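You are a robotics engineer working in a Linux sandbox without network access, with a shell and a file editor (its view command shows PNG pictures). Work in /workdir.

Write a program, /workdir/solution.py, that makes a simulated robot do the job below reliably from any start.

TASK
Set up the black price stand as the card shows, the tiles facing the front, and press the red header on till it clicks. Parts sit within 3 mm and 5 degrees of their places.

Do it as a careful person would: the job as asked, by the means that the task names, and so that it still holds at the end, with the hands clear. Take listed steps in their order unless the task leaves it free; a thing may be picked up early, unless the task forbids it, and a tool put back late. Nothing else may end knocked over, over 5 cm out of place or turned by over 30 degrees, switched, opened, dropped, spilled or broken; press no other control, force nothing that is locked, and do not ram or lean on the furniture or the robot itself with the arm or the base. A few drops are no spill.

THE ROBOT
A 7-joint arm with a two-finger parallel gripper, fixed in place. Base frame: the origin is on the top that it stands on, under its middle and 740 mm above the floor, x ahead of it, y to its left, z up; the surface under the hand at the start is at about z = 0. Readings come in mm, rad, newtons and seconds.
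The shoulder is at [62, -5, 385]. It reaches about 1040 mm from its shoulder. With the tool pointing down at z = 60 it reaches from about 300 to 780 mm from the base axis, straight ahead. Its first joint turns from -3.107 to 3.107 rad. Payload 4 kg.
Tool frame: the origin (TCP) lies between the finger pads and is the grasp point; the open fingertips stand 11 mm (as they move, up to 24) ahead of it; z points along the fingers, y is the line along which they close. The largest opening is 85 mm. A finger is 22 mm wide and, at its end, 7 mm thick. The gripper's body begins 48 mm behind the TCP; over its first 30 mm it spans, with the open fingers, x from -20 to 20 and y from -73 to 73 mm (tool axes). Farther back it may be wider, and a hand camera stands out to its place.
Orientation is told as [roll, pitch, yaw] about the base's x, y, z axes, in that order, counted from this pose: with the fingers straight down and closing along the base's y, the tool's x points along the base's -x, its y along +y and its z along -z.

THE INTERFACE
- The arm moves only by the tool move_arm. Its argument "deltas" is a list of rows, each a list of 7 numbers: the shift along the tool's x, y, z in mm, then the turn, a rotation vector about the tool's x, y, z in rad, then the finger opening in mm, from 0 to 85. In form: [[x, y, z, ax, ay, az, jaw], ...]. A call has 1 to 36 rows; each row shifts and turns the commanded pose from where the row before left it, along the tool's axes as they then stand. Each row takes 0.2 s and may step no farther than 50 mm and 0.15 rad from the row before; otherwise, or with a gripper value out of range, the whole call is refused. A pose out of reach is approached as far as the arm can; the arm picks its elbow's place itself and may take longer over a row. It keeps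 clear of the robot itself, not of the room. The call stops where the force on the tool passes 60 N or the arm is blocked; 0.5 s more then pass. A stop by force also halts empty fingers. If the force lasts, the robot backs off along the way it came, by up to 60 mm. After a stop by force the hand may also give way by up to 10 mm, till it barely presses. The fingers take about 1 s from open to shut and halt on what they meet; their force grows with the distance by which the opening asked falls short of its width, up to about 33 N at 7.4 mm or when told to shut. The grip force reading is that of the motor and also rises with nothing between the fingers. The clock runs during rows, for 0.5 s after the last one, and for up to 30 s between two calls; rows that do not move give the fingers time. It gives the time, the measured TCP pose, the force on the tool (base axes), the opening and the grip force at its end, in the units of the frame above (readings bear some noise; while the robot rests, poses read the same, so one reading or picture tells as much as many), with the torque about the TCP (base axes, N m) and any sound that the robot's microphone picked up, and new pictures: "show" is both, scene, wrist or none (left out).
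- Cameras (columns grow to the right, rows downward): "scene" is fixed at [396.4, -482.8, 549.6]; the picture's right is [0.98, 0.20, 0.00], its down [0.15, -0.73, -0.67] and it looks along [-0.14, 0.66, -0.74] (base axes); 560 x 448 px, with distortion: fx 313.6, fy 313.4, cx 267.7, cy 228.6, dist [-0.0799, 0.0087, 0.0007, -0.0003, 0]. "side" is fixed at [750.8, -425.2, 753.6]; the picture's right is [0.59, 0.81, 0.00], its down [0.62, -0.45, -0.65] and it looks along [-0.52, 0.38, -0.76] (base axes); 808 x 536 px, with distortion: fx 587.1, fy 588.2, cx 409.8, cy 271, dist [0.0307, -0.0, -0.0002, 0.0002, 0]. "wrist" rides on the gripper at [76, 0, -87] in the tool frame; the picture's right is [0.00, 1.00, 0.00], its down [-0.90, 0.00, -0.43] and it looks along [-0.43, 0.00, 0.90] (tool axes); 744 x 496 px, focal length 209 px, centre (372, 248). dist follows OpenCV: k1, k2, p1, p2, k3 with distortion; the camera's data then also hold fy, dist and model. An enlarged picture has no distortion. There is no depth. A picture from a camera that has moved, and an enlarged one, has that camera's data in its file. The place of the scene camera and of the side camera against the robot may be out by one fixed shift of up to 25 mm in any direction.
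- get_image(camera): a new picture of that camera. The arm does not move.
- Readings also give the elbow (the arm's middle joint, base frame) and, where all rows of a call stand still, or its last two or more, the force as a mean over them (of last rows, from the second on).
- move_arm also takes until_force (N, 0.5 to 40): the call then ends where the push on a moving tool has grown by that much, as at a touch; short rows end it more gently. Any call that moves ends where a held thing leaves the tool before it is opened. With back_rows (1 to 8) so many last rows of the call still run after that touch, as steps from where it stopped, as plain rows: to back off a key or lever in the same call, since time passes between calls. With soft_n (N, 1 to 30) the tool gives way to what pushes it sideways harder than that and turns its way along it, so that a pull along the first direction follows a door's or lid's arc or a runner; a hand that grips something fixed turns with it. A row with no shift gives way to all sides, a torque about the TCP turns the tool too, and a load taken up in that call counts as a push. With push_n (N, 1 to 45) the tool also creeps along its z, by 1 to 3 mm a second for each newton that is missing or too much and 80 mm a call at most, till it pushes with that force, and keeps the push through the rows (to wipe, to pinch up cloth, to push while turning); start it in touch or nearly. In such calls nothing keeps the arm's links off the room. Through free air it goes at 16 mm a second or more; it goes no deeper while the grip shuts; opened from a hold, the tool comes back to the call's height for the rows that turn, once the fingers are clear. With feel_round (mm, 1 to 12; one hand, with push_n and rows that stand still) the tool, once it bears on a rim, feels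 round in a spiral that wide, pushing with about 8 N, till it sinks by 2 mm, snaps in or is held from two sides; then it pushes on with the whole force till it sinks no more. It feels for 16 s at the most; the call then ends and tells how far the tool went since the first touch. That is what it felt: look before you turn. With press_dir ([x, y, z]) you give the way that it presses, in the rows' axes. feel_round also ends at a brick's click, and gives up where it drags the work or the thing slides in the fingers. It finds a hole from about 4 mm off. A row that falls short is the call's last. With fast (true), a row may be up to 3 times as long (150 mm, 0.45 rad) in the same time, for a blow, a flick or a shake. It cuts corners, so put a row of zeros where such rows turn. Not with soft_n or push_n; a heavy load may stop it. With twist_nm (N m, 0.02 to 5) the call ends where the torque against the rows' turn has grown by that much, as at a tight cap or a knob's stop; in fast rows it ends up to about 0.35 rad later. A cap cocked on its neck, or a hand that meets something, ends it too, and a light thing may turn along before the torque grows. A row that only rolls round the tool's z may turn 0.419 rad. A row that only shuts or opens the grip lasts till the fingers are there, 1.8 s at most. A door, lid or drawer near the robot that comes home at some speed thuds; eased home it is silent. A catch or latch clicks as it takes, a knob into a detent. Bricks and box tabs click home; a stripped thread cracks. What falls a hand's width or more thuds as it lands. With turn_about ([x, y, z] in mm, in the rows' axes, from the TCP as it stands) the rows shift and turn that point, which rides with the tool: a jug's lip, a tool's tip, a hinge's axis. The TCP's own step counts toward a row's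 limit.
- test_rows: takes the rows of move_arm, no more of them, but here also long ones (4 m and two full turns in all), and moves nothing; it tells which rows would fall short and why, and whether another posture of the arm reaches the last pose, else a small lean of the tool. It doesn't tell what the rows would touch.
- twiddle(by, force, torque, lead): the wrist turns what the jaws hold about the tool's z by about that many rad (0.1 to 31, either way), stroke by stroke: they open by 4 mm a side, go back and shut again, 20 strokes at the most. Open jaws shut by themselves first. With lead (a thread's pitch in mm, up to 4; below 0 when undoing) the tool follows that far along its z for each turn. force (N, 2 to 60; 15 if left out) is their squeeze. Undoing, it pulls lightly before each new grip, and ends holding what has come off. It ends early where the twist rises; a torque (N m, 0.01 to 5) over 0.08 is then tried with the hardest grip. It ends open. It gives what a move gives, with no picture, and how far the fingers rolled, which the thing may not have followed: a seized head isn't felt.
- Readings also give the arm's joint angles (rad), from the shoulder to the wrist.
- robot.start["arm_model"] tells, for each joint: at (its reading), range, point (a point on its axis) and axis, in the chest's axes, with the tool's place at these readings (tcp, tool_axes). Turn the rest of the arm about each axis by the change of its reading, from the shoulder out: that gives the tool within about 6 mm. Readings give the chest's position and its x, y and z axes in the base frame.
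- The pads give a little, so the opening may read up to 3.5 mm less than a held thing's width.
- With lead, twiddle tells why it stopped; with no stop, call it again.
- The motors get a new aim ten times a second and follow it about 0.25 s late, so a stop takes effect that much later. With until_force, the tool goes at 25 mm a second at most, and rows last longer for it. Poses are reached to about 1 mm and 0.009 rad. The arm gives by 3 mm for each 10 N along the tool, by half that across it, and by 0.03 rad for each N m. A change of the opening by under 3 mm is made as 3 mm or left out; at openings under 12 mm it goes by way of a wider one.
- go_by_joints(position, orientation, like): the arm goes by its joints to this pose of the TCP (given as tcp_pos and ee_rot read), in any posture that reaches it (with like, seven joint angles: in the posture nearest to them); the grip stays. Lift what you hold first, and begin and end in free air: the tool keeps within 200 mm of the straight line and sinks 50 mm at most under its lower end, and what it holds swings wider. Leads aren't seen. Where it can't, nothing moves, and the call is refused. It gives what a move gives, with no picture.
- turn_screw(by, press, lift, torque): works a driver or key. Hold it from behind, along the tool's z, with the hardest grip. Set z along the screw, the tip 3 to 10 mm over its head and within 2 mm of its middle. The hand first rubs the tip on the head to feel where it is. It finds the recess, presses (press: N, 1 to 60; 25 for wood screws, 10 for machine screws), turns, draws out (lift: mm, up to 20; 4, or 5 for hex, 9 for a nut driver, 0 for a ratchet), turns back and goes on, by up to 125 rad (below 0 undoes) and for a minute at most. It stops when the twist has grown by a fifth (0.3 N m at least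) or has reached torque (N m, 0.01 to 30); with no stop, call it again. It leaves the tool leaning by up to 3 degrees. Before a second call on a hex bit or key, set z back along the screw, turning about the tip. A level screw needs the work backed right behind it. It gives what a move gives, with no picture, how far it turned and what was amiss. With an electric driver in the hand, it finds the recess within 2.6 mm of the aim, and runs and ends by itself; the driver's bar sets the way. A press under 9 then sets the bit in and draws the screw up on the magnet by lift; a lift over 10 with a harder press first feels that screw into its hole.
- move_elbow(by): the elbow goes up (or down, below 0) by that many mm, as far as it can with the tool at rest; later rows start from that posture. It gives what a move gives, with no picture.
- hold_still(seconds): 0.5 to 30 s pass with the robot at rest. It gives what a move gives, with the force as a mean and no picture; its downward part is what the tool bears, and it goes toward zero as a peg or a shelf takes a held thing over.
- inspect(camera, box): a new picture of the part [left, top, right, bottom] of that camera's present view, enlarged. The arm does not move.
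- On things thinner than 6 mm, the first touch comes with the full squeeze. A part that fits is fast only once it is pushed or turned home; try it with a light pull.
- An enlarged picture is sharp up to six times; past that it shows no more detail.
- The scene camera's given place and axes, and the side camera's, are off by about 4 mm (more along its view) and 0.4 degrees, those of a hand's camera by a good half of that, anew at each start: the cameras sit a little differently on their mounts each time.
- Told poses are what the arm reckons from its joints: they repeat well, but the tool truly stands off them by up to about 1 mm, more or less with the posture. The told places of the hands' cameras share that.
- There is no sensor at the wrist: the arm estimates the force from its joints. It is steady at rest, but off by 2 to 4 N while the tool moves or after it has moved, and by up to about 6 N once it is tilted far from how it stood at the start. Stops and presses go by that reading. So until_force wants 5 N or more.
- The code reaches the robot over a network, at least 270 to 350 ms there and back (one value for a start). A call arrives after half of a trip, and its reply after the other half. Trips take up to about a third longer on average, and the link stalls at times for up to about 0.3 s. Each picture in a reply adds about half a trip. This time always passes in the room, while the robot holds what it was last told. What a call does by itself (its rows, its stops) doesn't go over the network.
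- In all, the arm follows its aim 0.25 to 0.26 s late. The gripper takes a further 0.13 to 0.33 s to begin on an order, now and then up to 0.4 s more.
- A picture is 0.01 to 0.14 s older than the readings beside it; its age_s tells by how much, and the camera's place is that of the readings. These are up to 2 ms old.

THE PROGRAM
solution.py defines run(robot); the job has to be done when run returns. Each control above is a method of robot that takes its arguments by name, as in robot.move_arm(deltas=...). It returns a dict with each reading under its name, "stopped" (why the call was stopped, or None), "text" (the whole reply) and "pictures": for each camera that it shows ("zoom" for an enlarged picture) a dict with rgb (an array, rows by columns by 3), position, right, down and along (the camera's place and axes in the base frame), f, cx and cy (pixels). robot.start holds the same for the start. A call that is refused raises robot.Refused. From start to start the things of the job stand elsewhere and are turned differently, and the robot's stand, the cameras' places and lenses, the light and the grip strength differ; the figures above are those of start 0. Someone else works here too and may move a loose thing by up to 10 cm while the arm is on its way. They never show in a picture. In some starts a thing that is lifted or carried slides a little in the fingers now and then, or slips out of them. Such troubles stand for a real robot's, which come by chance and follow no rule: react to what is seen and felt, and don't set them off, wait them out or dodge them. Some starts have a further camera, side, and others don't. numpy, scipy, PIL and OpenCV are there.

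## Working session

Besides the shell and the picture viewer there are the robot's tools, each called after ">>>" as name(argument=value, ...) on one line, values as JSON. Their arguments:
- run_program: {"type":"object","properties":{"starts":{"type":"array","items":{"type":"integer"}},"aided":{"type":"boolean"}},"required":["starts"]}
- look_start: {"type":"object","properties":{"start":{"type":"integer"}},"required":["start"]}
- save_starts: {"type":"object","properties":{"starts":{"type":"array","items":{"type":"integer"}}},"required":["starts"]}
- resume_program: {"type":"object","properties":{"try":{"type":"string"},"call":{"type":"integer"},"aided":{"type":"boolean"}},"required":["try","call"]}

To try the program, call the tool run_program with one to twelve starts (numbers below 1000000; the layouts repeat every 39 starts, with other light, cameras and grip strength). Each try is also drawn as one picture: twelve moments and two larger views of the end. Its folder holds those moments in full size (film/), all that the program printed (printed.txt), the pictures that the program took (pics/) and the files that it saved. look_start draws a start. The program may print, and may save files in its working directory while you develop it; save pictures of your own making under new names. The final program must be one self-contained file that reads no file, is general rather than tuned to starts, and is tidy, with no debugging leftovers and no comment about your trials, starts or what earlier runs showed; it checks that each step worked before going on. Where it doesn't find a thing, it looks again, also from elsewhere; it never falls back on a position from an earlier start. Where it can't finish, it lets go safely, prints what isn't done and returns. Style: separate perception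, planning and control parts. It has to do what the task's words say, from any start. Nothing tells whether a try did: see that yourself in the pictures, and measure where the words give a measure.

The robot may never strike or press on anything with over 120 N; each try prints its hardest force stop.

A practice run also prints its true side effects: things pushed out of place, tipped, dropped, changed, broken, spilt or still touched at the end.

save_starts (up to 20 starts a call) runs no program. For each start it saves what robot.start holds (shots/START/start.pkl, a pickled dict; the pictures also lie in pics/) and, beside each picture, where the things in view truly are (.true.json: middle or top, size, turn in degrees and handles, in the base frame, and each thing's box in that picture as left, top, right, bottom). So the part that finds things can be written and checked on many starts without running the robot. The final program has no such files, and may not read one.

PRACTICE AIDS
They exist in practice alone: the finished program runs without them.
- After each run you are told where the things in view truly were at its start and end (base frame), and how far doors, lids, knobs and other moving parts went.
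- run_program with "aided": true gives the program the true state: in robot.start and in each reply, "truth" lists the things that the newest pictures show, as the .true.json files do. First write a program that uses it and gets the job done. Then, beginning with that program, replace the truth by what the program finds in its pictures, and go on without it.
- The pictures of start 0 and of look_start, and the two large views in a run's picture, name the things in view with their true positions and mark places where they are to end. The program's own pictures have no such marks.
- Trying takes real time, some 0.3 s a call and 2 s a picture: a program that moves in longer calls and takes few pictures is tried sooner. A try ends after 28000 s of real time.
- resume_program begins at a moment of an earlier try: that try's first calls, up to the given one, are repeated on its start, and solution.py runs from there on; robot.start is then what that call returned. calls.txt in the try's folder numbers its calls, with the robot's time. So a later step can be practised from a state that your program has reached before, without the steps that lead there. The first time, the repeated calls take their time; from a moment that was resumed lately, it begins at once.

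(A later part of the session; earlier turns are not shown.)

>>> run_program(starts=[170,171,172,173,174,175,176,177,178,179,180,181])

```text
start 170: the program ran to its end; ended at 330 s after 136 calls; force stops 0; side effects: none; picture: runs/034_start170/film.png
truly, at the start (base frame, mm): price stand middle [511.0, 220.0, 42.0], turned -158.0 degrees; currency tile middle [731.0, 275.0, 39.0], turned -160.0 degrees; number two tile middle [771.0, 376.0, 39.0], turned -160.0 degrees; number six tile middle [405.0, 40.0, 39.0], turned -125.0 degrees; number two tile middle [430.0, -65.0, 39.0], turned -125.0 degrees; sale header middle [629.0, 130.0, 18.0], turned -133.0 degrees; number nine tile middle [471.0, -6.0, 39.0], turned -125.0 degrees; number nine tile middle [703.0, 350.0, 39.0], turned -160.0 degrees; tile holder middle [417.0, -12.0, 9.0], turned -125.0 degrees; number four tile middle [364.0, -19.0, 39.0], turned -125.0 degrees; price change card middle [685.0, -38.0, 133.0], turned -134.0 degrees; tile holder middle [751.0, 325.0, 9.0], turned -160.0 degrees; number three tile middle [799.0, 301.0, 39.0], turned -160.0 degrees
truly, at the end (base frame, mm): price stand middle [511.0, 220.0, 42.0], turned -158.0 degrees; currency tile middle [575.0, 246.0, 43.0], turned -158.0 degrees; number two tile middle [532.0, 229.0, 43.0], turned -158.0 degrees; number six tile middle [489.0, 212.0, 43.0], turned -158.0 degrees; number two tile middle [447.0, 194.0, 43.0], turned -158.0 degrees; sale header middle [511.0, 220.0, 92.0], turned -158.0 degrees; number nine tile middle [703.0, 350.0, 39.0], turned -160.0 degrees; tile holder middle [751.0, 325.0, 9.0], turned -160.0 degrees; number nine tile middle [471.0, -6.0, 39.0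], turned -125.0 degrees; number three tile middle [799.0, 301.0, 39.0], turned -160.0 degrees; tile holder middle [417.0, -12.0, 9.0], turned -125.0 degrees; number four tile middle [364.0, -19.0, 39.0], turned -125.0 degrees; price change card middle [685.0, -38.0, 133.0], turned -134.0 degrees
The price stand is set up as the card shows, and the header has clicked on.

start 171: the program ran to its end; ended at 378 s after 139 calls; force stops 0; side effects: none; picture: runs/034_start171/film.png
truly, at the start (base frame, mm): price stand middle [381.0, 316.0, 42.0], turned -3.0 degrees; currency tile middle [596.0, 329.0, 39.0], turned 179.0 degrees; number two tile middle [670.0, 407.0, 39.0], turned 179.0 degrees; number six tile middle [163.0, 325.0, 39.0], turned 147.0 degrees; number two tile middle [59.0, 297.0, 39.0], turned 147.0 degrees; sale header middle [345.0, 189.0, 18.0], turned -152.0 degrees; number four tile middle [103.0, 364.0, 39.0], turned 147.0 degrees; tile holder middle [111.0, 311.0, 9.0], turned 147.0 degrees; number nine tile middle [120.0, 257.0, 39.0], turned 147.0 degrees; number nine tile middle [598.0, 409.0, 39.0], turned 179.0 degrees
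truly, at the end (base frame, mm): price stand middle [381.0, 316.0, 42.0], turned -3.0 degrees; currency tile middle [312.0, 320.0, 43.0], turned -3.0 degrees; number two tile middle [358.0, 317.0, 43.0], turned -3.0 degrees; number six tile middle [404.0, 315.0, 43.0], turned -3.0 degrees; number two tile middle [450.0, 313.0, 43.0], turned -3.0 degrees; sale header middle [381.0, 316.0, 92.0], turned -3.0 degrees; price change card middle [465.0, -2.0, 133.0], turned -179.0 degrees; number nine tile middle [120.0, 257.0, 39.0], turned 147.0 degrees; number nine tile middle [598.0, 409.0, 39.0], turned 179.0 degrees; tile holder middle [111.0, 311.0, 9.0], turned 147.0 degrees; tile holder middle [633.0, 368.0, 9.0], turned 179.0 degrees; number four tile middle [103.0, 364.0, 39.0], turned 147.0 degrees; number three tile middle [668.0, 327.0, 39.0], turned 179.0 degrees
The price stand is set up as the card shows, and the header has clicked on.

start 172: the program ran to its end; ended at 479 s after 160 calls; force stops 0; side effects: none; picture: runs/034_start172/film.png
truly, at the start (base frame, mm): price stand middle [370.0, -191.0, 42.0], turned -8.0 degrees; currency tile middle [607.0, -178.0, 39.0], turned -161.0 degrees; number two tile middle [650.0, -79.0, 39.0], turned -161.0 degrees; number six tile middle [154.0, -183.0, 39.0], turned -180.0 degrees; number two tile middle [83.0, -263.0, 39.0], turned -180.0 degrees; sale header middle [334.0, -284.0, 11.0], turned 1.0 degrees; number nine tile middle [582.0, -102.0, 39.0], turned -161.0 degrees; tile holder middle [628.0, -129.0, 9.0], turned -161.0 degrees
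truly, at the end (base frame, mm): price stand middle [370.0, -191.0, 42.0], turned -8.0 degrees; currency tile middle [301.0, -181.0, 43.0], turned -8.0 degrees; number two tile middle [347.0, -188.0, 43.0], turned -8.0 degrees; number six tile middle [392.0, -194.0, 43.0], turned -8.0 degrees; number two tile middle [438.0, -200.0, 43.0], turned -8.0 degrees; sale header middle [370.0, -191.0, 92.0], turned -8.0 degrees; price change card middle [332.0, -443.0, 133.0], turned -176.0 degrees; number nine tile middle [155.0, -263.0, 39.0], turned -180.0 degrees; tile holder middle [119.0, -223.0, 9.0], turned -180.0 degrees; number nine tile middle [582.0, -102.0, 39.0], turned -161.0 degrees; number four tile middle [82.0, -183.0, 39.0], turned -180.0 degrees; tile holder middle [628.0, -129.0, 9.0], turned -161.0 degrees; number three tile middle [675.0, -155.0, 39.0], turned -161.0 degrees
The price stand is set up as the card shows, and the header has clicked on.

start 173: the program ran to its end; ended at 556 s after 234 calls; force stops 0; side effects: none; picture: runs/034_start173/film.png
truly, at the start (base frame, mm): price stand middle [385.0, -207.0, 42.0], turned 162.0 degrees; currency tile middle [631.0, -160.0, 39.0], turned 171.0 degrees; number two tile middle [715.0, -93.0, 39.0], turned 171.0 degrees; number six tile middle [174.0, -175.0, 39.0], turned -169.0 degrees; number two tile middle [119.0, -267.0, 39.0], turned -169.0 degrees; sale header middle [366.0, -320.0, 18.0], turned -180.0 degrees; price change card middle [351.0, -481.0, 133.0], turned 173.0 degrees; number nine tile middle [190.0, -253.0, 39.0], turned -169.0 degrees; tile holder middle [147.0, -221.0, 9.0], turned -169.0 degrees; number four tile middle [104.0,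 -188.0, 39.0], turned -169.0 degrees
truly, at the end (base frame, mm): price stand middle [385.0, -207.0, 42.0], turned 162.0 degrees; currency tile middle [450.0, -229.0, 43.0], turned 162.0 degrees; number two tile middle [406.0, -214.0, 43.0], turned 162.0 degrees; number six tile middle [363.0, -200.0, 43.0], turned 162.0 degrees; number two tile middle [319.0, -186.0, 43.0], turned 162.0 degrees; sale header middle [385.0, -207.0, 92.0], turned 162.0 degrees; number nine tile middle [190.0, -253.0, 39.0], turned -169.0 degrees; number nine tile middle [644.0, -81.0, 39.0], turned 171.0 degrees; tile holder middle [673.0, -127.0, 9.0], turned 171.0 degrees; tile holder middle [147.0, -221.0, 9.0], turned -169.0 degrees; number three tile middle [702.0, -172.0, 39.0], turned 171.0 degrees; number four tile middle [104.0, -188.0, 39.0], turned -169.0 degrees; price change card middle [351.0, -481.0, 133.0], turned 173.0 degrees
Trying again, as the tile slipped out of the fingers.
Trying again, as the header slipped out of the fingers.
The price stand is set up as the card shows, and the header has clicked on.

start 174: the program ran to its end; ended at 421 s after 158 calls; force stops 0; side effects: none; picture: runs/034_start174/film.png
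truly, at the start (base frame, mm): price stand middle [353.0, 252.0, 42.0], turned 3.0 degrees; currency tile middle [98.0, 330.0, 39.0], turned -22.0 degrees; number two tile middle [2.0, 282.0, 39.0], turned -22.0 degrees; number six tile middle [588.0, 272.0, 39.0], turned -35.0 degrees; number two tile middle [693.0, 296.0, 39.0], turned -35.0 degrees; sale header middle [337.0, 351.0, 18.0], turned 0.0 degrees; number four tile middle [647.0, 231.0, 39.0], turned -35.0 degrees
truly, at the end (base frame, mm): price stand middle [353.0, 252.0, 42.0], turned 3.0 degrees; currency tile middle [284.0, 249.0, 43.0], turned 3.0 degrees; number two tile middle [330.0, 251.0, 43.0], turned 3.0 degrees; number six tile middle [376.0, 253.0, 43.0], turned 3.0 degrees; number two tile middle [422.0, 256.0, 43.0], turned 3.0 degrees; sale header middle [353.0, 252.0, 92.0], turned -177.0 degrees; price change card middle [411.0, 540.0, 133.0], turned 7.0 degrees; number nine tile middle [68.0, 255.0, 39.0], turned -22.0 degrees; number nine tile middle [634.0, 338.0, 39.0], turned -35.0 degrees; number four tile middle [647.0, 231.0, 39.0], turned -35.0 degrees; tile holder middle [641.0, 284.0, 9.0], turned -35.0 degrees; tile holder middle [50.0, 306.0, 9.0], turned -22.0 degrees; number three tile middle [31.0, 357.0, 39.0], turned -22.0 degrees
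Trying again, as the tile slipped out of the fingers.
The price stand is set up as the card shows, and the header has clicked on.

start 175: the program ran to its end; ended at 505 s after 182 calls; force stops 0; side effects: none; picture: runs/034_start175/film.png
truly, at the start (base frame, mm): price stand middle [343.0, -174.0, 42.0], turned 179.0 degrees; currency tile middle [596.0, -192.0, 39.0], turned 167.0 degrees; number two tile middle [684.0, -130.0, 39.0], turned 167.0 degrees; number six tile middle [143.0, -162.0, 39.0], turned -162.0 degrees; number two tile middle [99.0, -260.0, 39.0], turned -162.0 degrees; sale header middle [406.0, -247.0, 11.0], turned 0.0 degrees; price change card middle [236.0, -455.0, 133.0], turned -180.0 degrees; number nine tile middle [168.0, -238.0, 39.0], turned -162.0 degrees; number nine tile middle [614.0, -114.0, 39.0], turned 167.0 degrees; number three tile middle [666.0, -208.0, 39.0], turned 167.0 degrees; tile holder middle [640.0, -161.0, 9.0], turned 167.0 degrees; tile holder middle [121.0, -211.0, 9.0], turned -162.0 degrees; number four tile middle [75.0, -184.0, 39.0], turned -162.0 degrees
truly, at the end (base frame, mm): price stand middle [343.0, -174.0, 42.0], turned 179.0 degrees; currency tile middle [412.0, -175.0, 43.0], turned 179.0 degrees; number two tile middle [366.0, -174.0, 43.0], turned 179.0 degrees; number six tile middle [320.0, -173.0, 43.0], turned 179.0 degrees; number two tile middle [274.0, -173.0, 43.0], turned 179.0 degrees; sale header middle [343.0, -174.0, 92.0], turned -1.0 degrees; number nine tile middle [168.0, -238.0, 39.0], turned -162.0 degrees; tile holder middle [121.0, -211.0, 9.0], turned -162.0 degrees; price change card middle [236.0, -455.0, 133.0], turned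 -180.0 degrees; number four tile middle [75.0, -184.0, 39.0], turned -162.0 degrees; number nine tile middle [614.0, -114.0, 39.0], turned 167.0 degrees; tile holder middle [640.0, -161.0, 9.0], turned 167.0 degrees; number three tile middle [666.0, -208.0, 39.0], turned 167.0 degrees
Trying again, as no place to look from.
Trying again, as the stand was not found.
The price stand is set up as the card shows, and the header has clicked on.

start 176: the program ran to its end; ended at 362 s after 137 calls; force stops 0; side effects: none; picture: runs/034_start176/film.png
truly, at the start (base frame, mm): price stand middle [249.0, 457.0, 42.0], turned -87.0 degrees; currency tile middle [208.0, 658.0, 39.0], turned -117.0 degrees; number two tile middle [169.0, 758.0, 39.0], turned -117.0 degrees; number six tile middle [250.0, 174.0, 39.0], turned -82.0 degrees; number two tile middle [339.0, 114.0, 39.0], turned -82.0 degrees; sale header middle [350.0, 487.0, 18.0], turned -86.0 degrees; number nine tile middle [329.0, 185.0, 39.0], turned -82.0 degrees; price change card middle [529.0, 538.0, 133.0], turned -96.0 degrees; tile holder middle [294.0, 144.0, 9.0], turned -82.0 degrees; number four tile middle [259.0, 103.0, 39.0], turned -82.0 degrees
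truly, at the end (base frame, mm): price stand middle [250.0, 457.0, 42.0], turned -87.0 degrees; currency tile middle [246.0, 527.0, 43.0], turned -87.0 degrees; number two tile middle [253.0, 388.0, 43.0], turned -87.0 degrees; number six tile middle [251.0, 435.0, 43.0], turned -87.0 degrees; number two tile middle [248.0, 481.0, 43.0], turned -87.0 degrees; sale header middle [250.0, 457.0, 92.0], turned 93.0 degrees; number nine tile middle [329.0, 185.0, 39.0], turned -82.0 degrees; tile holder middle [294.0, 144.0, 9.0], turned -82.0 degrees; number nine tile middle [137.0, 694.0, 39.0], turned -117.0 degrees; number four tile middle [259.0, 103.0, 39.0], turned -82.0 degrees; number three tile middle [240.0, 722.0, 39.0], turned -117.0 degrees; tile holder middle [189.0, 708.0, 9.0], turned -117.0 degrees; price change card middle [529.0, 538.0, 133.0], turned -96.0 degrees
The price stand is set up as the card shows, and the header has clicked on.

start 177: the program ran to its end; ended at 642 s after 210 calls; force stops 0; side effects: none; picture: runs/034_start177/film.png
truly, at the start (base frame, mm): price stand middle [335.0, -161.0, 42.0], turned 175.0 degrees; currency tile middle [612.0, -292.0, 39.0], turned 171.0 degrees; number two tile middle [696.0, -224.0, 39.0], turned 171.0 degrees; number six tile middle [104.0, -230.0, 39.0], turned 151.0 degrees; number two tile middle [2.0, -265.0, 39.0], turned 151.0 degrees; sale header middle [431.0, -287.0, 11.0], turned -14.0 degrees; number nine tile middle [625.0, -213.0, 39.0], turned 171.0 degrees; tile holder middle [654.0, -258.0, 9.0], turned 171.0 degrees; number three tile middle [684.0, -303.0, 39.0], turned 171.0 degrees
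truly, at the end (base frame, mm): price stand middle [336.0, -161.0, 42.0], turned 175.0 degrees; currency tile middle [404.0, -167.0, 43.0], turned 174.0 degrees; number two tile middle [359.0, -163.0, 43.0], turned 175.0 degrees; number six tile middle [313.0, -159.0, 43.0], turned 175.0 degrees; number two tile middle [267.0, -154.0, 43.0], turned 175.0 degrees; sale header middle [336.0, -161.0, 92.0], turned -5.0 degrees; price change card middle [375.0, -457.0, 133.0], turned 178.0 degrees; number nine tile middle [625.0, -213.0, 39.0], turned 171.0 degrees; number four tile middle [41.0, -195.0, 39.0], turned 151.0 degrees; number nine tile middle [65.0, -300.0, 39.0], turned 151.0 degrees; tile holder middle [53.0, -247.0, 9.0], turned 151.0 degrees; tile holder middle [654.0, -258.0, 9.0], turned 171.0 degrees; number three tile middle [684.0, -303.0, 39.0], turned 171.0 degrees
Trying again, as the header slipped out of the fingers.
Trying again, as the header slipped out of the fingers.
The price stand is set up as the card shows, and the header has clicked on.

start 178: the program ran to its end; ended at 369 s after 145 calls; force stops 0; side effects: none; picture: runs/034_start178/film.png
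truly, at the start (base frame, mm): price stand middle [313.0, 384.0, 42.0], turned 107.0 degrees; currency tile middle [294.0, 140.0, 39.0], turned 82.0 degrees; number two tile middle [363.0, 57.0, 39.0], turned 82.0 degrees; number six tile middle [356.0, 619.0, 39.0], turned 121.0 degrees; number two tile middle [250.0, 639.0, 39.0], turned 121.0 degrees; sale header middle [181.0, 373.0, 18.0], turned 84.0 degrees; price change card middle [13.0, 454.0, 133.0], turned 87.0 degrees; number nine tile middle [287.0, 578.0, 39.0], turned 121.0 degrees; tile holder middle [303.0, 629.0, 9.0], turned 121.0 degrees; number four tile middle [319.0, 681.0, 39.0], turned 121.0 degrees
truly, at the end (base frame, mm): price stand middle [313.0, 384.0, 42.0], turned 107.0 degrees; currency tile middle [333.0, 317.0, 43.0], turned 107.0 degrees; number two tile middle [320.0, 361.0, 43.0], turned 107.0 degrees; number six tile middle [306.0, 405.0, 43.0], turned 107.0 degrees; number two tile middle [293.0, 449.0, 43.0], turned 107.0 degrees; sale header middle [313.0, 384.0, 92.0], turned -73.0 degrees; number nine tile middle [287.0, 578.0, 39.0], turned 121.0 degrees; tile holder middle [303.0, 629.0, 9.0], turned 121.0 degrees; number nine tile middle [373.0, 129.0, 39.0], turned 82.0 degrees; number four tile middle [319.0, 681.0, 39.0], turned 121.0 degrees; tile holder middle [329.0, 98.0, 9.0], turned 82.0 degrees; price change card middle [13.0, 454.0, 133.0], turned 87.0 degrees; number three tile middle [284.0, 68.0, 39.0], turned 82.0 degrees
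Trying again, as the stand was not found.
The price stand is set up as the card shows, and the header has clicked on.

start 179: the program ran to its end; ended at 313 s after 137 calls; force stops 0; side effects: none; picture: runs/034_start179/film.png
truly, at the start (base frame, mm): price stand middle [506.0, 74.0, 42.0], turned 21.0 degrees; currency tile middle [310.0, -43.0, 39.0], turned 64.0 degrees; number two tile middle [351.0, -142.0, 39.0], turned 64.0 degrees; number six tile middle [720.0, 224.0, 39.0], turned 20.0 degrees; number two tile middle [759.0, 324.0, 39.0], turned 20.0 degrees; sale header middle [406.0, 142.0, 18.0], turned 48.0 degrees; number nine tile middle [382.0, -78.0, 39.0], turned 64.0 degrees; tile holder middle [330.0, -93.0, 9.0], turned 64.0 degrees; number three tile middle [278.0, -108.0, 39.0], turned 64.0 degrees; price change card middle [299.0, 262.0, 133.0], turned 42.0 degrees; number nine tile middle [692.0, 299.0, 39.0], turned 20.0 degrees; number four tile middle [787.0, 249.0, 39.0], turned 20.0 degrees; tile holder middle [740.0, 274.0, 9.0], turned 20.0 degrees
truly, at the end (base frame, mm): price stand middle [506.0, 74.0, 42.0], turned 21.0 degrees; currency tile middle [442.0, 49.0, 43.0], turned 20.0 degrees; number two tile middle [485.0, 65.0, 43.0], turned 20.0 degrees; number six tile middle [528.0, 81.0, 43.0], turned 21.0 degrees; number two tile middle [570.0, 98.0, 43.0], turned 20.0 degrees; sale header middle [506.0, 74.0, 92.0], turned 21.0 degrees; number nine tile middle [382.0, -78.0, 39.0], turned 64.0 degrees; tile holder middle [330.0, -93.0, 9.0], turned 64.0 degrees; number three tile middle [278.0, -108.0, 39.0], turned 64.0 degrees; price change card middle [299.0, 262.0, 133.0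], turned 42.0 degrees; number nine tile middle [692.0, 299.0, 39.0], turned 20.0 degrees; number four tile middle [787.0, 249.0, 39.0], turned 20.0 degrees; tile holder middle [740.0, 274.0, 9.0], turned 20.0 degrees
The price stand is set up as the card shows, and the header has clicked on.

start 180: the program ran to its end; ended at 318 s after 137 calls; force stops 0; side effects: none; picture: runs/034_start180/film.png
truly, at the start (base frame, mm): price stand middle [291.0, 451.0, 42.0], turned -96.0 degrees; currency tile middle [381.0, 646.0, 39.0], turned -101.0 degrees; number two tile middle [317.0, 732.0, 39.0], turned -101.0 degrees; number six tile middle [259.0, 245.0, 39.0], turned -108.0 degrees; number two tile middle [314.0, 152.0, 39.0], turned -108.0 degrees; sale header middle [382.0, 438.0, 18.0], turned -96.0 degrees; price change card middle [559.0, 439.0, 133.0], turned -88.0 degrees; number nine tile middle [336.0, 221.0, 39.0], turned -108.0 degrees; tile holder middle [287.0, 198.0, 9.0], turned -108.0 degrees; number four tile middle [238.0, 176.0, 39.0], turned -108.0 degrees; number nine tile middle [303.0, 661.0, 39.0], turned -101.0 degrees
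truly, at the end (base frame, mm): price stand middle [291.0, 450.0, 42.0], turned -96.0 degrees; currency tile middle [298.0, 519.0, 43.0], turned -96.0 degrees; number two tile middle [294.0, 473.0, 43.0], turned -96.0 degrees; number six tile middle [289.0, 427.0, 43.0], turned -96.0 degrees; number two tile middle [285.0, 382.0, 43.0], turned -96.0 degrees; sale header middle [291.0, 450.0, 92.0], turned -96.0 degrees; number nine tile middle [303.0, 661.0, 39.0], turned -101.0 degrees; price change card middle [559.0, 439.0, 133.0], turned -88.0 degrees; number nine tile middle [336.0, 221.0, 39.0], turned -108.0 degrees; tile holder middle [349.0, 689.0, 9.0], turned -101.0 degrees; tile holder middle [287.0, 198.0, 9.0], turned -108.0 degrees; number four tile middle [238.0, 176.0, 39.0], turned -108.0 degrees; number three tile middle [395.0, 716.0, 39.0], turned -101.0 degrees
The price stand is set up as the card shows, and the header has clicked on.

start 181: the program ran to its end; ended at 356 s after 138 calls; force stops 0; side effects: none; picture: runs/034_start181/film.png
truly, at the start (base frame, mm): price stand middle [356.0, -247.0, 42.0], turned -172.0 degrees; currency tile middle [578.0, -212.0, 39.0], turned 170.0 degrees; number two tile middle [662.0, -146.0, 39.0], turned 170.0 degrees; number six tile middle [77.0, -234.0, 39.0], turned -169.0 degrees; number two tile middle [22.0, -326.0, 39.0], turned -169.0 degrees; sale header middle [350.0, -330.0, 18.0], turned 180.0 degrees; number nine tile middle [591.0, -134.0, 39.0], turned 170.0 degrees; tile holder middle [620.0, -179.0, 9.0], turned 170.0 degrees; number three tile middle [649.0, -224.0, 39.0], turned 170.0 degrees
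truly, at the end (base frame, mm): price stand middle [356.0, -247.0, 42.0], turned -172.0 degrees; currency tile middle [424.0, -238.0, 43.0], turned -172.0 degrees; number two tile middle [287.0, -256.0, 43.0], turned -172.0 degrees; number six tile middle [333.0, -250.0, 43.0], turned -172.0 degrees; number two tile middle [379.0, -244.0, 43.0], turned -172.0 degrees; sale header middle [356.0, -247.0, 92.0], turned -172.0 degrees; price change card middle [451.0, -476.0, 133.0], turned 177.0 degrees; number nine tile middle [591.0, -134.0, 39.0], turned 170.0 degrees; number nine tile middle [93.0, -312.0, 39.0], turned -169.0 degrees; tile holder middle [620.0, -179.0, 9.0], turned 170.0 degrees; number three tile middle [649.0, -224.0, 39.0], turned 170.0 degrees; tile holder middle [50.0, -280.0, 9.0], turned -169.0 degrees; number four tile middle [7.0, -248.0, 39.0], turned -169.0 degrees
The price stand is set up as the card shows, and the header has clicked on.
```

```bash
cd /workdir && ls runs/034_start177 runs/034_start177/film | head -40; cat > /tmp/chk.py <<'E'
import numpy as np
D={170:((511,220,-158),[(575,246,-158),(532,229,-158),(489,212,-158),(447,194,-158)],(511,220,-158)),
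171:((381,316,-3),[(312,320,-3),(358,317,-3),(404,315,-3),(450,313,-3)],(381,316,-3)),
172:((370,-191,-8),[(301,-181,-8),(347,-188,-8),(392,-194,-8),(438,-200,-8)],(370,-191,-8)),
173:((385,-207,162),[(450,-229,162),(406,-214,162),(363,-200,162),(319,-186,162)],(385,-207,162)),
174:((353,252,3),[(284,249,3),(330,251,3),(376,253,3),(422,256,3)],(353,252,-177)),
175:((343,-174,179),[(412,-175,179),(366,-174,179),(320,-173,179),(274,-173,179)],(343,-174,-1)),
176:((250,457,-87),[(246,527,-87),(248,481,-87),(251,435,-87),(253,388,-87)],(250,457,93)),
177:((336,-161,175),[(404,-167,174),(359,-163,175),(313,-159,175),(267,-154,175)],(336,-161,-5)),
178:((313,384,107),[(333,317,107),(320,361,107),(306,405,107),(293,449,107)],(313,384,-73)),
179:((506,74,21),[(442,49,20),(485,65,20),(528,81,21),(570,98,20)],(506,74,21)),
180:((291,450,-96),[(298,519,-96),(294,473,-96),(289,427,-96),(285,382,-96)],(291,450,-96)),
181:((356,-247,-172),[(424,-238,-172),(379,-244,-172),(333,-250,-172),(287,-256,-172)],(356,-247,-172))}
for k,(s,ts,h) in D.items():
    a=np.radians(s[2]);u=np.array([np.cos(a),np.sin(a)])
    e=[np.linalg.norm(np.array(t[:2])-np.array(s[:2])-u*x) for t,x in zip(ts,(-69,-23,23,69))]
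    print(k,np.round(e,1),max(abs(t[2]-s[2]) for t in ts),np.hypot(h[0]-s[0],h[1]-s[1]),(h[2]-s[2]+90)%180-90)
E
python /tmp/chk.py; grep -c -i click runs/034_start1*/calls.txt
```

```text
runs/034_start177:
calls.txt
film
film.png
pics
printed.txt
solution.py

runs/034_start177/film:
00_0s.png
01_28s.png
02_54s.png
03_93s.png
04_123s.png
05_161s.png
06_195s.png
07_244s.png
08_312s.png
09_418s.png
10_527s.png
11_642s.png
170 [0.2 0.5 0.9 0.2] 0 0.0 0
171 [0.4 0.2 0.2 0.6] 0 0.0 0
172 [0.8 0.3 0.8 0.7] 0 0.0 0
173 [0.9 0.9 0.2 0.5] 0 0.0 0
174 [0.6 0.2 0.2 0.4] 0 0.0 0
175 [0.2 0.4 0.6 0.2] 0 0.0 0
176 [1.2 1.3 1.  0.6] 0 0.0 0
177 [0.7 0.1 0.1 1. ] 1 0.0 0
178 [1. 1. 1. 1.] 0 0.0 0
179 [0.5 0.9 1.3 0.8] 1 0.0 0
180 [0.4 0.6 0.4 1.4] 0 0.0 0
181 [0.7 0.3 0.3 0.9] 0 0.0 0
runs/034_start170/calls.txt:0
runs/034_start171/calls.txt:0
runs/034_start172/calls.txt:0
runs/034_start173/calls.txt:0
runs/034_start174/calls.txt:0
runs/034_start175/calls.txt:0
runs/034_start176/calls.txt:0
runs/034_start177/calls.txt:0
runs/034_start178/calls.txt:0
runs/034_start179/calls.txt:0
runs/034_start180/calls.txt:0
runs/034_start181/calls.txt:0
```

View /workdir/runs/034_start177/film.png

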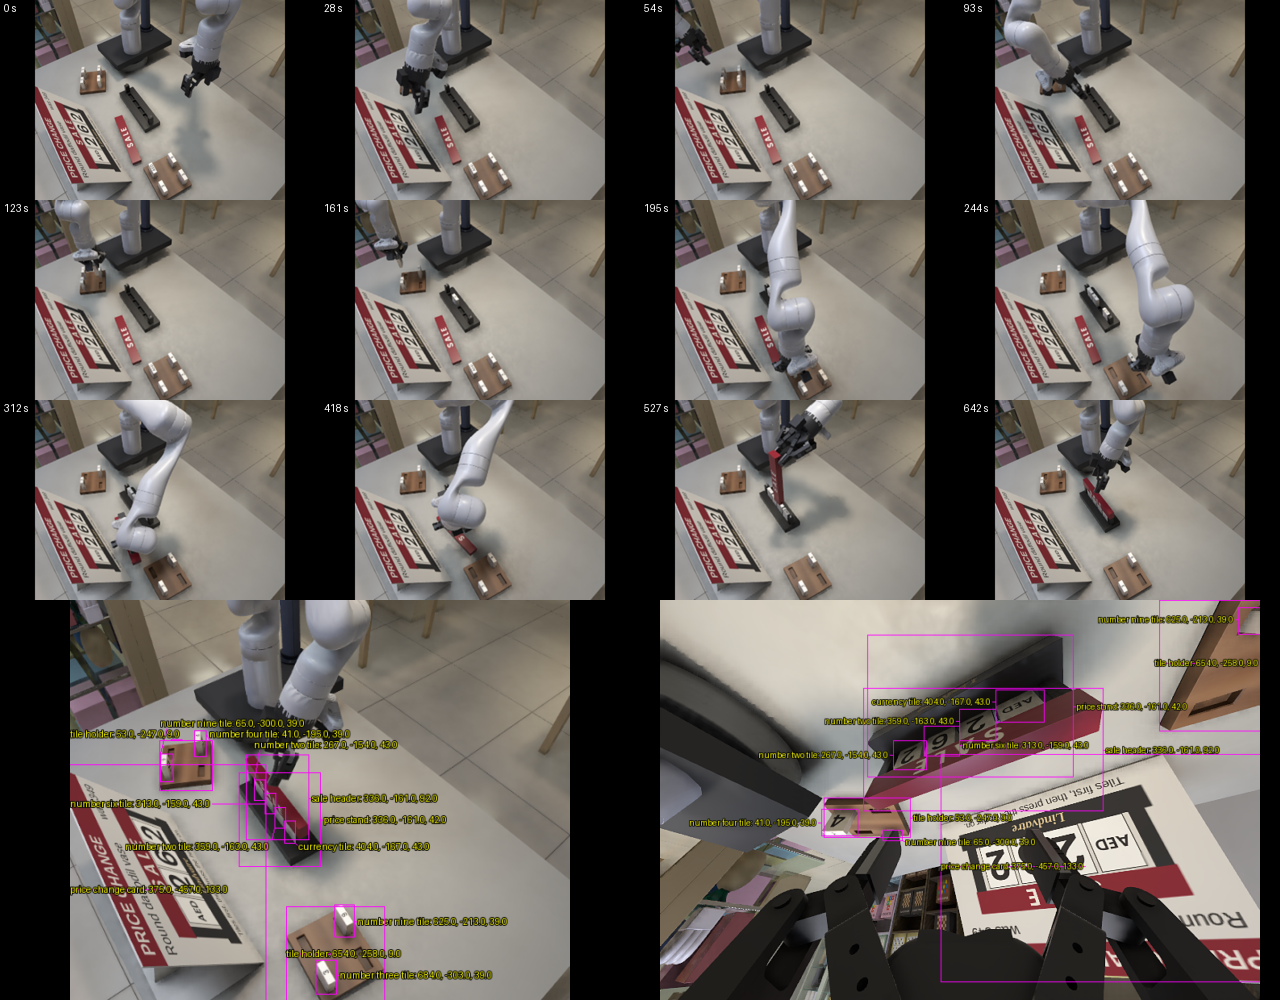

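>>> run_program(starts=[185,182,183,184,186,187,188,189,190,191,192,193])

```text
start 185: the program ran to its end; ended at 799 s after 205 calls; force stops 0; side effects: none; picture: runs/035_start185/film.png
truly, at the start (base frame, mm): price stand middle [455.0, 283.0, 42.0], turned -179.0 degrees; currency tile middle [736.0, 227.0, 39.0], turned -145.0 degrees; number two tile middle [749.0, 334.0, 39.0], turned -145.0 degrees; number six tile middle [267.0, 375.0, 39.0], turned 170.0 degrees; number two tile middle [182.0, 310.0, 39.0], turned 170.0 degrees; sale header middle [484.0, 199.0, 18.0], turned -176.0 degrees; number four tile middle [196.0, 388.0, 39.0], turned 170.0 degrees; number nine tile middle [253.0, 297.0, 39.0], turned 170.0 degrees; tile holder middle [224.0, 343.0, 9.0], turned 170.0 degrees; number nine tile middle [690.0, 293.0, 39.0], turned -145.0 degrees
truly, at the end (base frame, mm): price stand middle [455.0, 283.0, 42.0], turned -179.0 degrees; currency tile middle [524.0, 284.0, 43.0], turned -179.0 degrees; number two tile middle [478.0, 283.0, 43.0], turned -179.0 degrees; number six tile middle [432.0, 282.0, 43.0], turned -179.0 degrees; number two tile middle [386.0, 281.0, 43.0], turned -179.0 degrees; sale header middle [480.0, 223.0, 11.0], turned -180.0 degrees; number nine tile middle [253.0, 300.0, 39.0], turned 170.0 degrees; number nine tile middle [690.0, 293.0, 39.0], turned -145.0 degrees; number four tile middle [197.0, 391.0, 39.0], turned 170.0 degrees; tile holder middle [225.0, 345.0, 9.0], turned 170.0 degrees; tile holder middle [742.0, 280.0, 9.0], turned -145.0 degrees; price change card middle [624.0, 15.0, 133.0], turned 178.0 degrees
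Trying again, as the tile slipped out of the fingers.
Trying again, as the tile slipped out of the fingers.
Trying again, as the header slipped out of the fingers.
Trying again, as no way to take hold of the header.
Trying again, as no way to take hold of the header.
Trying again, as no way to take hold of the header.
Trying again, as no way to take hold of the header.
Trying again, as no way to take hold of the header.
Trying again, as no way to take hold of the header.
Trying again, as no way to take hold of the header.
Trying again, as no way to take hold of the header.
Trying again, as no way to take hold of the header.
Trying again, as no way to take hold of the header.
Trying again, as no way to take hold of the header.
Stopped, as no way to take hold of the header: 0 of the tiles still to be set, the header not pressed on.

start 182: the program ran to its end; ended at 337 s after 137 calls; force stops 0; side effects: none; picture: runs/035_start182/film.png
truly, at the start (base frame, mm): price stand middle [317.0, 39.0, 42.0], turned -162.0 degrees; currency tile middle [456.0, 203.0, 39.0], turned -150.0 degrees; number two tile middle [478.0, 308.0, 39.0], turned -150.0 degrees; number six tile middle [192.0, -130.0, 39.0], turned -134.0 degrees; number two tile middle [199.0, -238.0, 39.0], turned -134.0 degrees; sale header middle [410.0, -57.0, 18.0], turned -135.0 degrees; number nine tile middle [416.0, 272.0, 39.0], turned -150.0 degrees; number three tile middle [519.0, 239.0, 39.0], turned -150.0 degrees; tile holder middle [467.0, 256.0, 9.0], turned -150.0 degrees; price change card middle [599.0, -69.0, 133.0], turned -130.0 degrees
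truly, at the end (base frame, mm): price stand middle [317.0, 39.0, 42.0], turned -162.0 degrees; currency tile middle [383.0, 60.0, 43.0], turned -162.0 degrees; number two tile middle [251.0, 17.0, 43.0], turned -162.0 degrees; number six tile middle [295.0, 31.0, 43.0], turned -162.0 degrees; number two tile middle [338.0, 45.0, 43.0], turned -162.0 degrees; sale header middle [317.0, 39.0, 92.0], turned -162.0 degrees; number nine tile middle [416.0, 272.0, 39.0], turned -150.0 degrees; tile holder middle [467.0, 256.0, 9.0], turned -150.0 degrees; number three tile middle [519.0, 239.0, 39.0], turned -150.0 degrees; number nine tile middle [249.0, -186.0, 39.0], turned -134.0 degrees; price change card middle [599.0, -69.0, 133.0], turned -130.0 degrees; number four tile middle [141.0, -182.0, 39.0], turned -134.0 degrees; tile holder middle [195.0, -184.0, 9.0], turned -134.0 degrees
The price stand is set up as the card shows, and the header has clicked on.

start 183: the program ran to its end; ended at 508 s after 183 calls; force stops 0; side effects: none; picture: runs/035_start183/film.png
truly, at the start (base frame, mm): price stand middle [326.0, 38.0, 42.0], turned -135.0 degrees; currency tile middle [516.0, 235.0, 39.0], turned -132.0 degrees; number two tile middle [504.0, 342.0, 39.0], turned -132.0 degrees; number six tile middle [147.0, -111.0, 39.0], turned -127.0 degrees; number two tile middle [168.0, -217.0, 39.0], turned -127.0 degrees; sale header middle [399.0, -10.0, 18.0], turned -139.0 degrees; number three tile middle [564.0, 289.0, 39.0], turned -132.0 degrees; number nine tile middle [456.0, 288.0, 39.0], turned -132.0 degrees; tile holder middle [510.0, 289.0, 9.0], turned -132.0 degrees; price change card middle [452.0, -159.0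, 133.0], turned -133.0 degrees
truly, at the end (base frame, mm): price stand middle [326.0, 38.0, 42.0], turned -135.0 degrees; currency tile middle [374.0, 86.0, 43.0], turned -135.0 degrees; number two tile middle [277.0, -11.0, 43.0], turned -136.0 degrees; number six tile middle [309.0, 21.0, 43.0], turned -136.0 degrees; number two tile middle [342.0, 54.0, 43.0], turned -135.0 degrees; sale header middle [326.0, 38.0, 92.0], turned -135.0 degrees; number nine tile middle [456.0, 288.0, 39.0], turned -132.0 degrees; tile holder middle [510.0, 289.0, 9.0], turned -132.0 degrees; number three tile middle [564.0, 289.0, 39.0], turned -132.0 degrees; number nine tile middle [211.0, -159.0, 39.0], turned -127.0 degrees; price change card middle [452.0, -159.0, 133.0], turned -133.0 degrees; tile holder middle [158.0, -164.0, 9.0], turned -127.0 degrees; number four tile middle [104.0, -169.0, 39.0], turned -127.0 degrees
The price stand is set up as the card shows, and the header has clicked on.

start 184: the program ran to its end; ended at 330 s after 138 calls; force stops 0; side effects: none; picture: runs/035_start184/film.png
truly, at the start (base frame, mm): price stand middle [494.0, 313.0, 42.0], turned 178.0 degrees; currency tile middle [754.0, 156.0, 39.0], turned -153.0 degrees; number two tile middle [782.0, 260.0, 39.0], turned -153.0 degrees; number six tile middle [282.0, 358.0, 39.0], turned -177.0 degrees; number two tile middle [214.0, 275.0, 39.0], turned -177.0 degrees; sale header middle [424.0, 173.0, 18.0], turned 168.0 degrees; number nine tile middle [286.0, 278.0, 39.0], turned -177.0 degrees; number four tile middle [210.0, 355.0, 39.0], turned -177.0 degrees; tile holder middle [248.0, 316.0, 9.0], turned -177.0 degrees
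truly, at the end (base frame, mm): price stand middle [494.0, 313.0, 42.0], turned 178.0 degrees; currency tile middle [563.0, 311.0, 43.0], turned 178.0 degrees; number two tile middle [517.0, 312.0, 43.0], turned 178.0 degrees; number six tile middle [471.0, 314.0, 43.0], turned 178.0 degrees; number two tile middle [425.0, 315.0, 43.0], turned 178.0 degrees; sale header middle [494.0, 313.0, 92.0], turned -2.0 degrees; number nine tile middle [286.0, 278.0, 39.0], turned -177.0 degrees; number nine tile middle [718.0, 228.0, 39.0], turned -153.0 degrees; tile holder middle [248.0, 316.0, 9.0], turned -177.0 degrees; number four tile middle [210.0, 354.0, 39.0], turned -177.0 degrees; tile holder middle [768.0, 208.0, 9.0], turned -153.0 degrees; price change card middle [443.0, 0.0, 133.0], turned 180.0 degrees; number three tile middle [818.0, 189.0, 39.0], turned -153.0 degrees
The price stand is set up as the card shows, and the header has clicked on.

start 186: the program ran to its end; ended at 463 s after 171 calls; force stops 0; side effects: none; picture: runs/035_start186/film.png
truly, at the start (base frame, mm): price stand middle [460.0, 55.0, 42.0], turned 39.0 degrees; currency tile middle [334.0, -95.0, 39.0], turned 16.0 degrees; number two tile middle [287.0, -192.0, 39.0], turned 16.0 degrees; number six tile middle [692.0, 179.0, 39.0], turned 19.0 degrees; number two tile middle [735.0, 278.0, 39.0], turned 19.0 degrees; sale header middle [319.0, 81.0, 11.0], turned -125.0 degrees; number nine tile middle [357.0, -172.0, 39.0], turned 16.0 degrees; number nine tile middle [666.0, 254.0, 39.0], turned 19.0 degrees; number four tile middle [760.0, 202.0, 39.0], turned 19.0 degrees; number three tile middle [265.0, -115.0, 39.0], turned 16.0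 degrees; tile holder middle [311.0, -144.0, 9.0], turned 16.0 degrees; tile holder middle [713.0, 228.0, 9.0], turned 19.0 degrees
truly, at the end (base frame, mm): price stand middle [460.0, 55.0, 42.0], turned 39.0 degrees; currency tile middle [406.0, 12.0, 43.0], turned 39.0 degrees; number two tile middle [442.0, 40.0, 43.0], turned 39.0 degrees; number six tile middle [477.0, 69.0, 43.0], turned 39.0 degrees; number two tile middle [513.0, 98.0, 43.0], turned 39.0 degrees; sale header middle [460.0, 55.0, 92.0], turned -141.0 degrees; number nine tile middle [357.0, -172.0, 39.0], turned 16.0 degrees; tile holder middle [311.0, -144.0, 9.0], turned 16.0 degrees; number three tile middle [265.0, -115.0, 39.0], turned 16.0 degrees; number nine tile middle [666.0, 254.0, 39.0], turned 19.0 degrees; tile holder middle [713.0, 228.0, 9.0], turned 19.0 degrees; price change card middle [301.0, 298.0, 133.0], turned 45.0 degrees; number four tile middle [760.0, 202.0, 39.0], turned 19.0 degrees
The price stand is set up as the card shows, and the header has clicked on.

start 187: the program ran to its end; ended at 426 s after 159 calls; force stops 0; side effects: none; picture: runs/035_start187/film.png
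truly, at the start (base frame, mm): price stand middle [335.0, 412.0, 42.0], turned 81.0 degrees; currency tile middle [323.0, 170.0, 39.0], turned 91.0 degrees; number two tile middle [405.0, 100.0, 39.0], turned 91.0 degrees; number six tile middle [339.0, 647.0, 39.0], turned 60.0 degrees; number two tile middle [306.0, 750.0, 39.0], turned 60.0 degrees; sale header middle [196.0, 390.0, 11.0], turned -105.0 degrees; number nine tile middle [403.0, 172.0, 39.0], turned 91.0 degrees; tile holder middle [364.0, 135.0, 9.0], turned 91.0 degrees; number three tile middle [325.0, 98.0, 39.0], turned 91.0 degrees
truly, at the end (base frame, mm): price stand middle [335.0, 413.0, 42.0], turned 81.0 degrees; currency tile middle [324.0, 345.0, 43.0], turned 81.0 degrees; number two tile middle [346.0, 481.0, 43.0], turned 81.0 degrees; number six tile middle [339.0, 435.0, 43.0], turned 81.0 degrees; number two tile middle [331.0, 390.0, 43.0], turned 81.0 degrees; sale header middle [335.0, 413.0, 92.0], turned 81.0 degrees; number nine tile middle [403.0, 172.0, 39.0], turned 91.0 degrees; number nine tile middle [270.0, 687.0, 39.0], turned 60.0 degrees; number four tile middle [375.0, 709.0, 39.0], turned 60.0 degrees; tile holder middle [364.0, 135.0, 9.0], turned 91.0 degrees; tile holder middle [323.0, 698.0, 9.0], turned 60.0 degrees; price change card middle [9.0, 484.0, 133.0], turned 92.0 degrees; number three tile middle [325.0, 98.0, 39.0], turned 91.0 degrees
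The price stand is set up as the card shows, and the header has clicked on.

start 188: the program ran to its end; ended at 340 s after 140 calls; force stops 0; side effects: none; picture: runs/035_start188/film.png
truly, at the start (base frame, mm): price stand middle [275.0, 490.0, 42.0], turned -88.0 degrees; currency tile middle [187.0, 680.0, 39.0], turned -128.0 degrees; number two tile middle [168.0, 786.0, 39.0], turned -128.0 degrees; number six tile middle [235.0, 206.0, 39.0], turned -63.0 degrees; number two tile middle [338.0, 178.0, 39.0], turned -63.0 degrees; sale header middle [377.0, 540.0, 18.0], turned -88.0 degrees; number nine tile middle [306.0, 242.0, 39.0], turned -63.0 degrees; tile holder middle [287.0, 192.0, 9.0], turned -63.0 degrees; number four tile middle [267.0, 142.0, 39.0], turned -63.0 degrees; number nine tile middle [123.0, 729.0, 39.0], turned -128.0 degrees; number three tile middle [231.0, 737.0, 39.0], turned -128.0 degrees; tile holder middle [177.0, 733.0, 9.0], turned -128.0 degrees; price change card middle [543.0, 539.0, 133.0], turned -89.0 degrees
truly, at the end (base frame, mm): price stand middle [275.0, 490.0, 42.0], turned -88.0 degrees; currency tile middle [272.0, 559.0, 43.0], turned -88.0 degrees; number two tile middle [274.0, 513.0, 43.0], turned -88.0 degrees; number six tile middle [276.0, 467.0, 43.0], turned -87.0 degrees; number two tile middle [278.0, 421.0, 43.0], turned -87.0 degrees; sale header middle [275.0, 490.0, 92.0], turned -88.0 degrees; number nine tile middle [306.0, 242.0, 39.0], turned -63.0 degrees; tile holder middle [287.0, 192.0, 9.0], turned -63.0 degrees; price change card middle [543.0, 539.0, 133.0], turned -89.0 degrees; number three tile middle [231.0, 737.0, 39.0], turned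 -128.0 degrees; number four tile middle [267.0, 142.0, 39.0], turned -63.0 degrees; number nine tile middle [123.0, 729.0, 39.0], turned -128.0 degrees; tile holder middle [177.0, 733.0, 9.0], turned -128.0 degrees
The price stand is set up as the card shows, and the header has clicked on.

start 189: the program ran to its end; ended at 468 s after 166 calls; force stops 0; side effects: none; picture: runs/035_start189/film.png
truly, at the start (base frame, mm): price stand middle [446.0, 169.0, 42.0], turned -133.0 degrees; currency tile middle [598.0, 332.0, 39.0], turned -151.0 degrees; number two tile middle [623.0, 437.0, 39.0], turned -151.0 degrees; number six tile middle [301.0, -77.0, 39.0], turned -174.0 degrees; number two tile middle [238.0, -164.0, 39.0], turned -174.0 degrees; sale header middle [482.0, 18.0, 11.0], turned 58.0 degrees; price change card middle [664.0, -50.0, 133.0], turned -132.0 degrees; number nine tile middle [310.0, -156.0, 39.0], turned -174.0 degrees; number four tile middle [229.0, -85.0, 39.0], turned -174.0 degrees; tile holder middle [270.0, -121.0, 9.0], turned -174.0 degrees; number three tile middle [661.0, 367.0, 39.0], turned -151.0 degrees; number nine tile middle [559.0, 403.0, 39.0], turned -151.0 degrees; tile holder middle [610.0, 385.0, 9.0], turned -151.0 degrees
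truly, at the end (base frame, mm): price stand middle [446.0, 172.0, 42.0], turned -134.0 degrees; currency tile middle [494.0, 222.0, 43.0], turned -134.0 degrees; number two tile middle [462.0, 188.0, 43.0], turned -134.0 degrees; number six tile middle [430.0, 155.0, 43.0], turned -134.0 degrees; number two tile middle [398.0, 121.0, 43.0], turned -134.0 degrees; sale header middle [446.0, 172.0, 92.0], turned 46.0 degrees; number nine tile middle [559.0, 403.0, 39.0], turned -151.0 degrees; tile holder middle [610.0, 385.0, 9.0], turned -151.0 degrees; number three tile middle [661.0, 367.0, 39.0], turned -151.0 degrees; number four tile middle [229.0, -85.0, 39.0], turned -174.0 degrees; price change card middle [664.0, -50.0, 133.0], turned -132.0 degrees; tile holder middle [270.0, -121.0, 9.0], turned -174.0 degrees; number nine tile middle [310.0, -156.0, 39.0], turned -174.0 degrees
The price stand is set up as the card shows, and the header has clicked on.

start 190: the program ran to its end; ended at 453 s after 167 calls; force stops 0; side effects: none; picture: runs/035_start190/film.png
truly, at the start (base frame, mm): price stand middle [515.0, -103.0, 42.0], turned 170.0 degrees; currency tile middle [773.0, -172.0, 39.0], turned -171.0 degrees; number two tile middle [832.0, -82.0, 39.0], turned -171.0 degrees; number six tile middle [324.0, -37.0, 39.0], turned -171.0 degrees; number two tile middle [265.0, -127.0, 39.0], turned -171.0 degrees; sale header middle [556.0, -208.0, 11.0], turned 8.0 degrees; price change card middle [502.0, -375.0, 133.0], turned -179.0 degrees; number nine tile middle [337.0, -116.0, 39.0], turned -171.0 degrees
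truly, at the end (base frame, mm): price stand middle [515.0, -103.0, 42.0], turned 170.0 degrees; currency tile middle [583.0, -115.0, 43.0], turned 171.0 degrees; number two tile middle [538.0, -107.0, 43.0], turned 171.0 degrees; number six tile middle [493.0, -99.0, 43.0], turned 170.0 degrees; number two tile middle [447.0, -91.0, 43.0], turned 171.0 degrees; sale header middle [515.0, -103.0, 92.0], turned 170.0 degrees; number nine tile middle [337.0, -116.0, 39.0], turned -171.0 degrees; number nine tile middle [761.0, -93.0, 39.0], turned -171.0 degrees; tile holder middle [295.0, -82.0, 9.0], turned -171.0 degrees; number four tile middle [253.0, -48.0, 39.0], turned -171.0 degrees; tile holder middle [803.0, -127.0, 9.0], turned -171.0 degrees; price change card middle [502.0, -375.0, 133.0], turned -179.0 degrees; number three tile middle [845.0, -161.0, 39.0], turned -171.0 degrees
The price stand is set up as the card shows, and the header has clicked on.

start 191: the program ran to its end; ended at 566 s after 204 calls; force stops 0; side effects: none; picture: runs/035_start191/film.png
truly, at the start (base frame, mm): price stand middle [490.0, 308.0, 42.0], turned -151.0 degrees; currency tile middle [763.0, 185.0, 39.0], turned 177.0 degrees; number two tile middle [840.0, 261.0, 39.0], turned 177.0 degrees; number six tile middle [261.0, 403.0, 39.0], turned -180.0 degrees; number two tile middle [189.0, 322.0, 39.0], turned -180.0 degrees; sale header middle [527.0, 167.0, 18.0], turned -171.0 degrees; number nine tile middle [261.0, 323.0, 39.0], turned -180.0 degrees; number four tile middle [189.0, 402.0, 39.0], turned -180.0 degrees; tile holder middle [225.0, 362.0, 9.0], turned -180.0 degrees; price change card middle [531.0, 9.0,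 133.0], turned 180.0 degrees
truly, at the end (base frame, mm): price stand middle [490.0, 307.0, 42.0], turned -152.0 degrees; currency tile middle [550.0, 341.0, 43.0], turned -152.0 degrees; number two tile middle [510.0, 319.0, 43.0], turned -152.0 degrees; number six tile middle [470.0, 297.0, 43.0], turned -152.0 degrees; number two tile middle [429.0, 275.0, 43.0], turned -152.0 degrees; sale header middle [490.0, 307.0, 92.0], turned 29.0 degrees; number nine tile middle [261.0, 322.0, 39.0], turned -180.0 degrees; tile holder middle [225.0, 362.0, 9.0], turned -180.0 degrees; number four tile middle [189.0, 402.0, 39.0], turned -180.0 degrees; number nine tile middle [768.0, 265.0, 39.0], turned 177.0 degrees; price change card middle [531.0, 9.0, 133.0], turned 180.0 degrees; tile holder middle [802.0, 223.0, 9.0], turned 177.0 degrees; number three tile middle [835.0, 181.0, 39.0], turned 177.0 degrees
Trying again, as the header slipped out of the fingers.
The price stand is set up as the card shows, and the header has clicked on.

start 192: the program ran to its end; ended at 361 s after 137 calls; force stops 0; side effects: none; picture: runs/035_start192/film.png
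truly, at the start (base frame, mm): price stand middle [468.0, -181.0, 42.0], turned -159.0 degrees; currency tile middle [717.0, -263.0, 39.0], turned -170.0 degrees; number two tile middle [774.0, -172.0, 39.0], turned -170.0 degrees; number six tile middle [278.0, -166.0, 39.0], turned -180.0 degrees; number two tile middle [206.0, -246.0, 39.0], turned -180.0 degrees; sale header middle [429.0, -343.0, 18.0], turned 160.0 degrees
truly, at the end (base frame, mm): price stand middle [468.0, -181.0, 42.0], turned -159.0 degrees; currency tile middle [532.0, -156.0, 43.0], turned -158.0 degrees; number two tile middle [404.0, -207.0, 43.0], turned -159.0 degrees; number six tile middle [447.0, -190.0, 43.0], turned -159.0 degrees; number two tile middle [490.0, -173.0, 43.0], turned -159.0 degrees; sale header middle [468.0, -181.0, 92.0], turned 21.0 degrees; number nine tile middle [278.0, -246.0, 39.0], turned -180.0 degrees; tile holder middle [242.0, -206.0, 9.0], turned -180.0 degrees; number four tile middle [206.0, -166.0, 39.0], turned -180.0 degrees; number nine tile middle [703.0, -184.0, 39.0], turned -170.0 degrees; tile holder middle [746.0, -217.0, 9.0], turned -170.0 degrees; number three tile middle [788.0, -251.0, 39.0], turned -170.0 degrees; price change card middle [509.0, -532.0, 133.0], turned 174.0 degrees
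The price stand is set up as the card shows, and the header has clicked on.

start 193: the program ran to its end; ended at 356 s after 139 calls; force stops 0; side effects: none; picture: runs/035_start193/film.png
truly, at the start (base frame, mm): price stand middle [445.0, -153.0, 42.0], turned -12.0 degrees; currency tile middle [632.0, -248.0, 39.0], turned 172.0 degrees; number two tile middle [715.0, -179.0, 39.0], turned 172.0 degrees; number six tile middle [181.0, -204.0, 39.0], turned 150.0 degrees; number two tile middle [78.0, -238.0, 39.0], turned 150.0 degrees; sale header middle [440.0, -296.0, 18.0], turned -175.0 degrees; price change card middle [302.0, -435.0, 133.0], turned 179.0 degrees; number nine tile middle [141.0, -274.0, 39.0], turned 150.0 degrees; number four tile middle [118.0, -168.0, 39.0], turned 150.0 degrees; tile holder middle [130.0, -221.0, 9.0], turned 150.0 degrees; number nine tile middle [644.0, -169.0, 39.0], turned 172.0 degrees
truly, at the end (base frame, mm): price stand middle [445.0, -153.0, 42.0], turned -12.0 degrees; currency tile middle [377.0, -138.0, 43.0], turned -12.0 degrees; number two tile middle [423.0, -148.0, 43.0], turned -12.0 degrees; number six tile middle [468.0, -158.0, 43.0], turned -12.0 degrees; number two tile middle [512.0, -168.0, 43.0], turned -12.0 degrees; sale header middle [445.0, -153.0, 92.0], turned 168.0 degrees; number nine tile middle [644.0, -169.0, 39.0], turned 172.0 degrees; price change card middle [302.0, -435.0, 133.0], turned 179.0 degrees; tile holder middle [673.0, -214.0, 9.0], turned 172.0 degrees; number three tile middle [703.0, -258.0, 39.0], turned 172.0 degrees; number nine tile middle [141.0, -274.0, 39.0], turned 150.0 degrees; number four tile middle [118.0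, -168.0, 39.0], turned 150.0 degrees; tile holder middle [130.0, -221.0, 9.0], turned 150.0 degrees
The price stand is set up as the card shows, and the header has clicked on.
```

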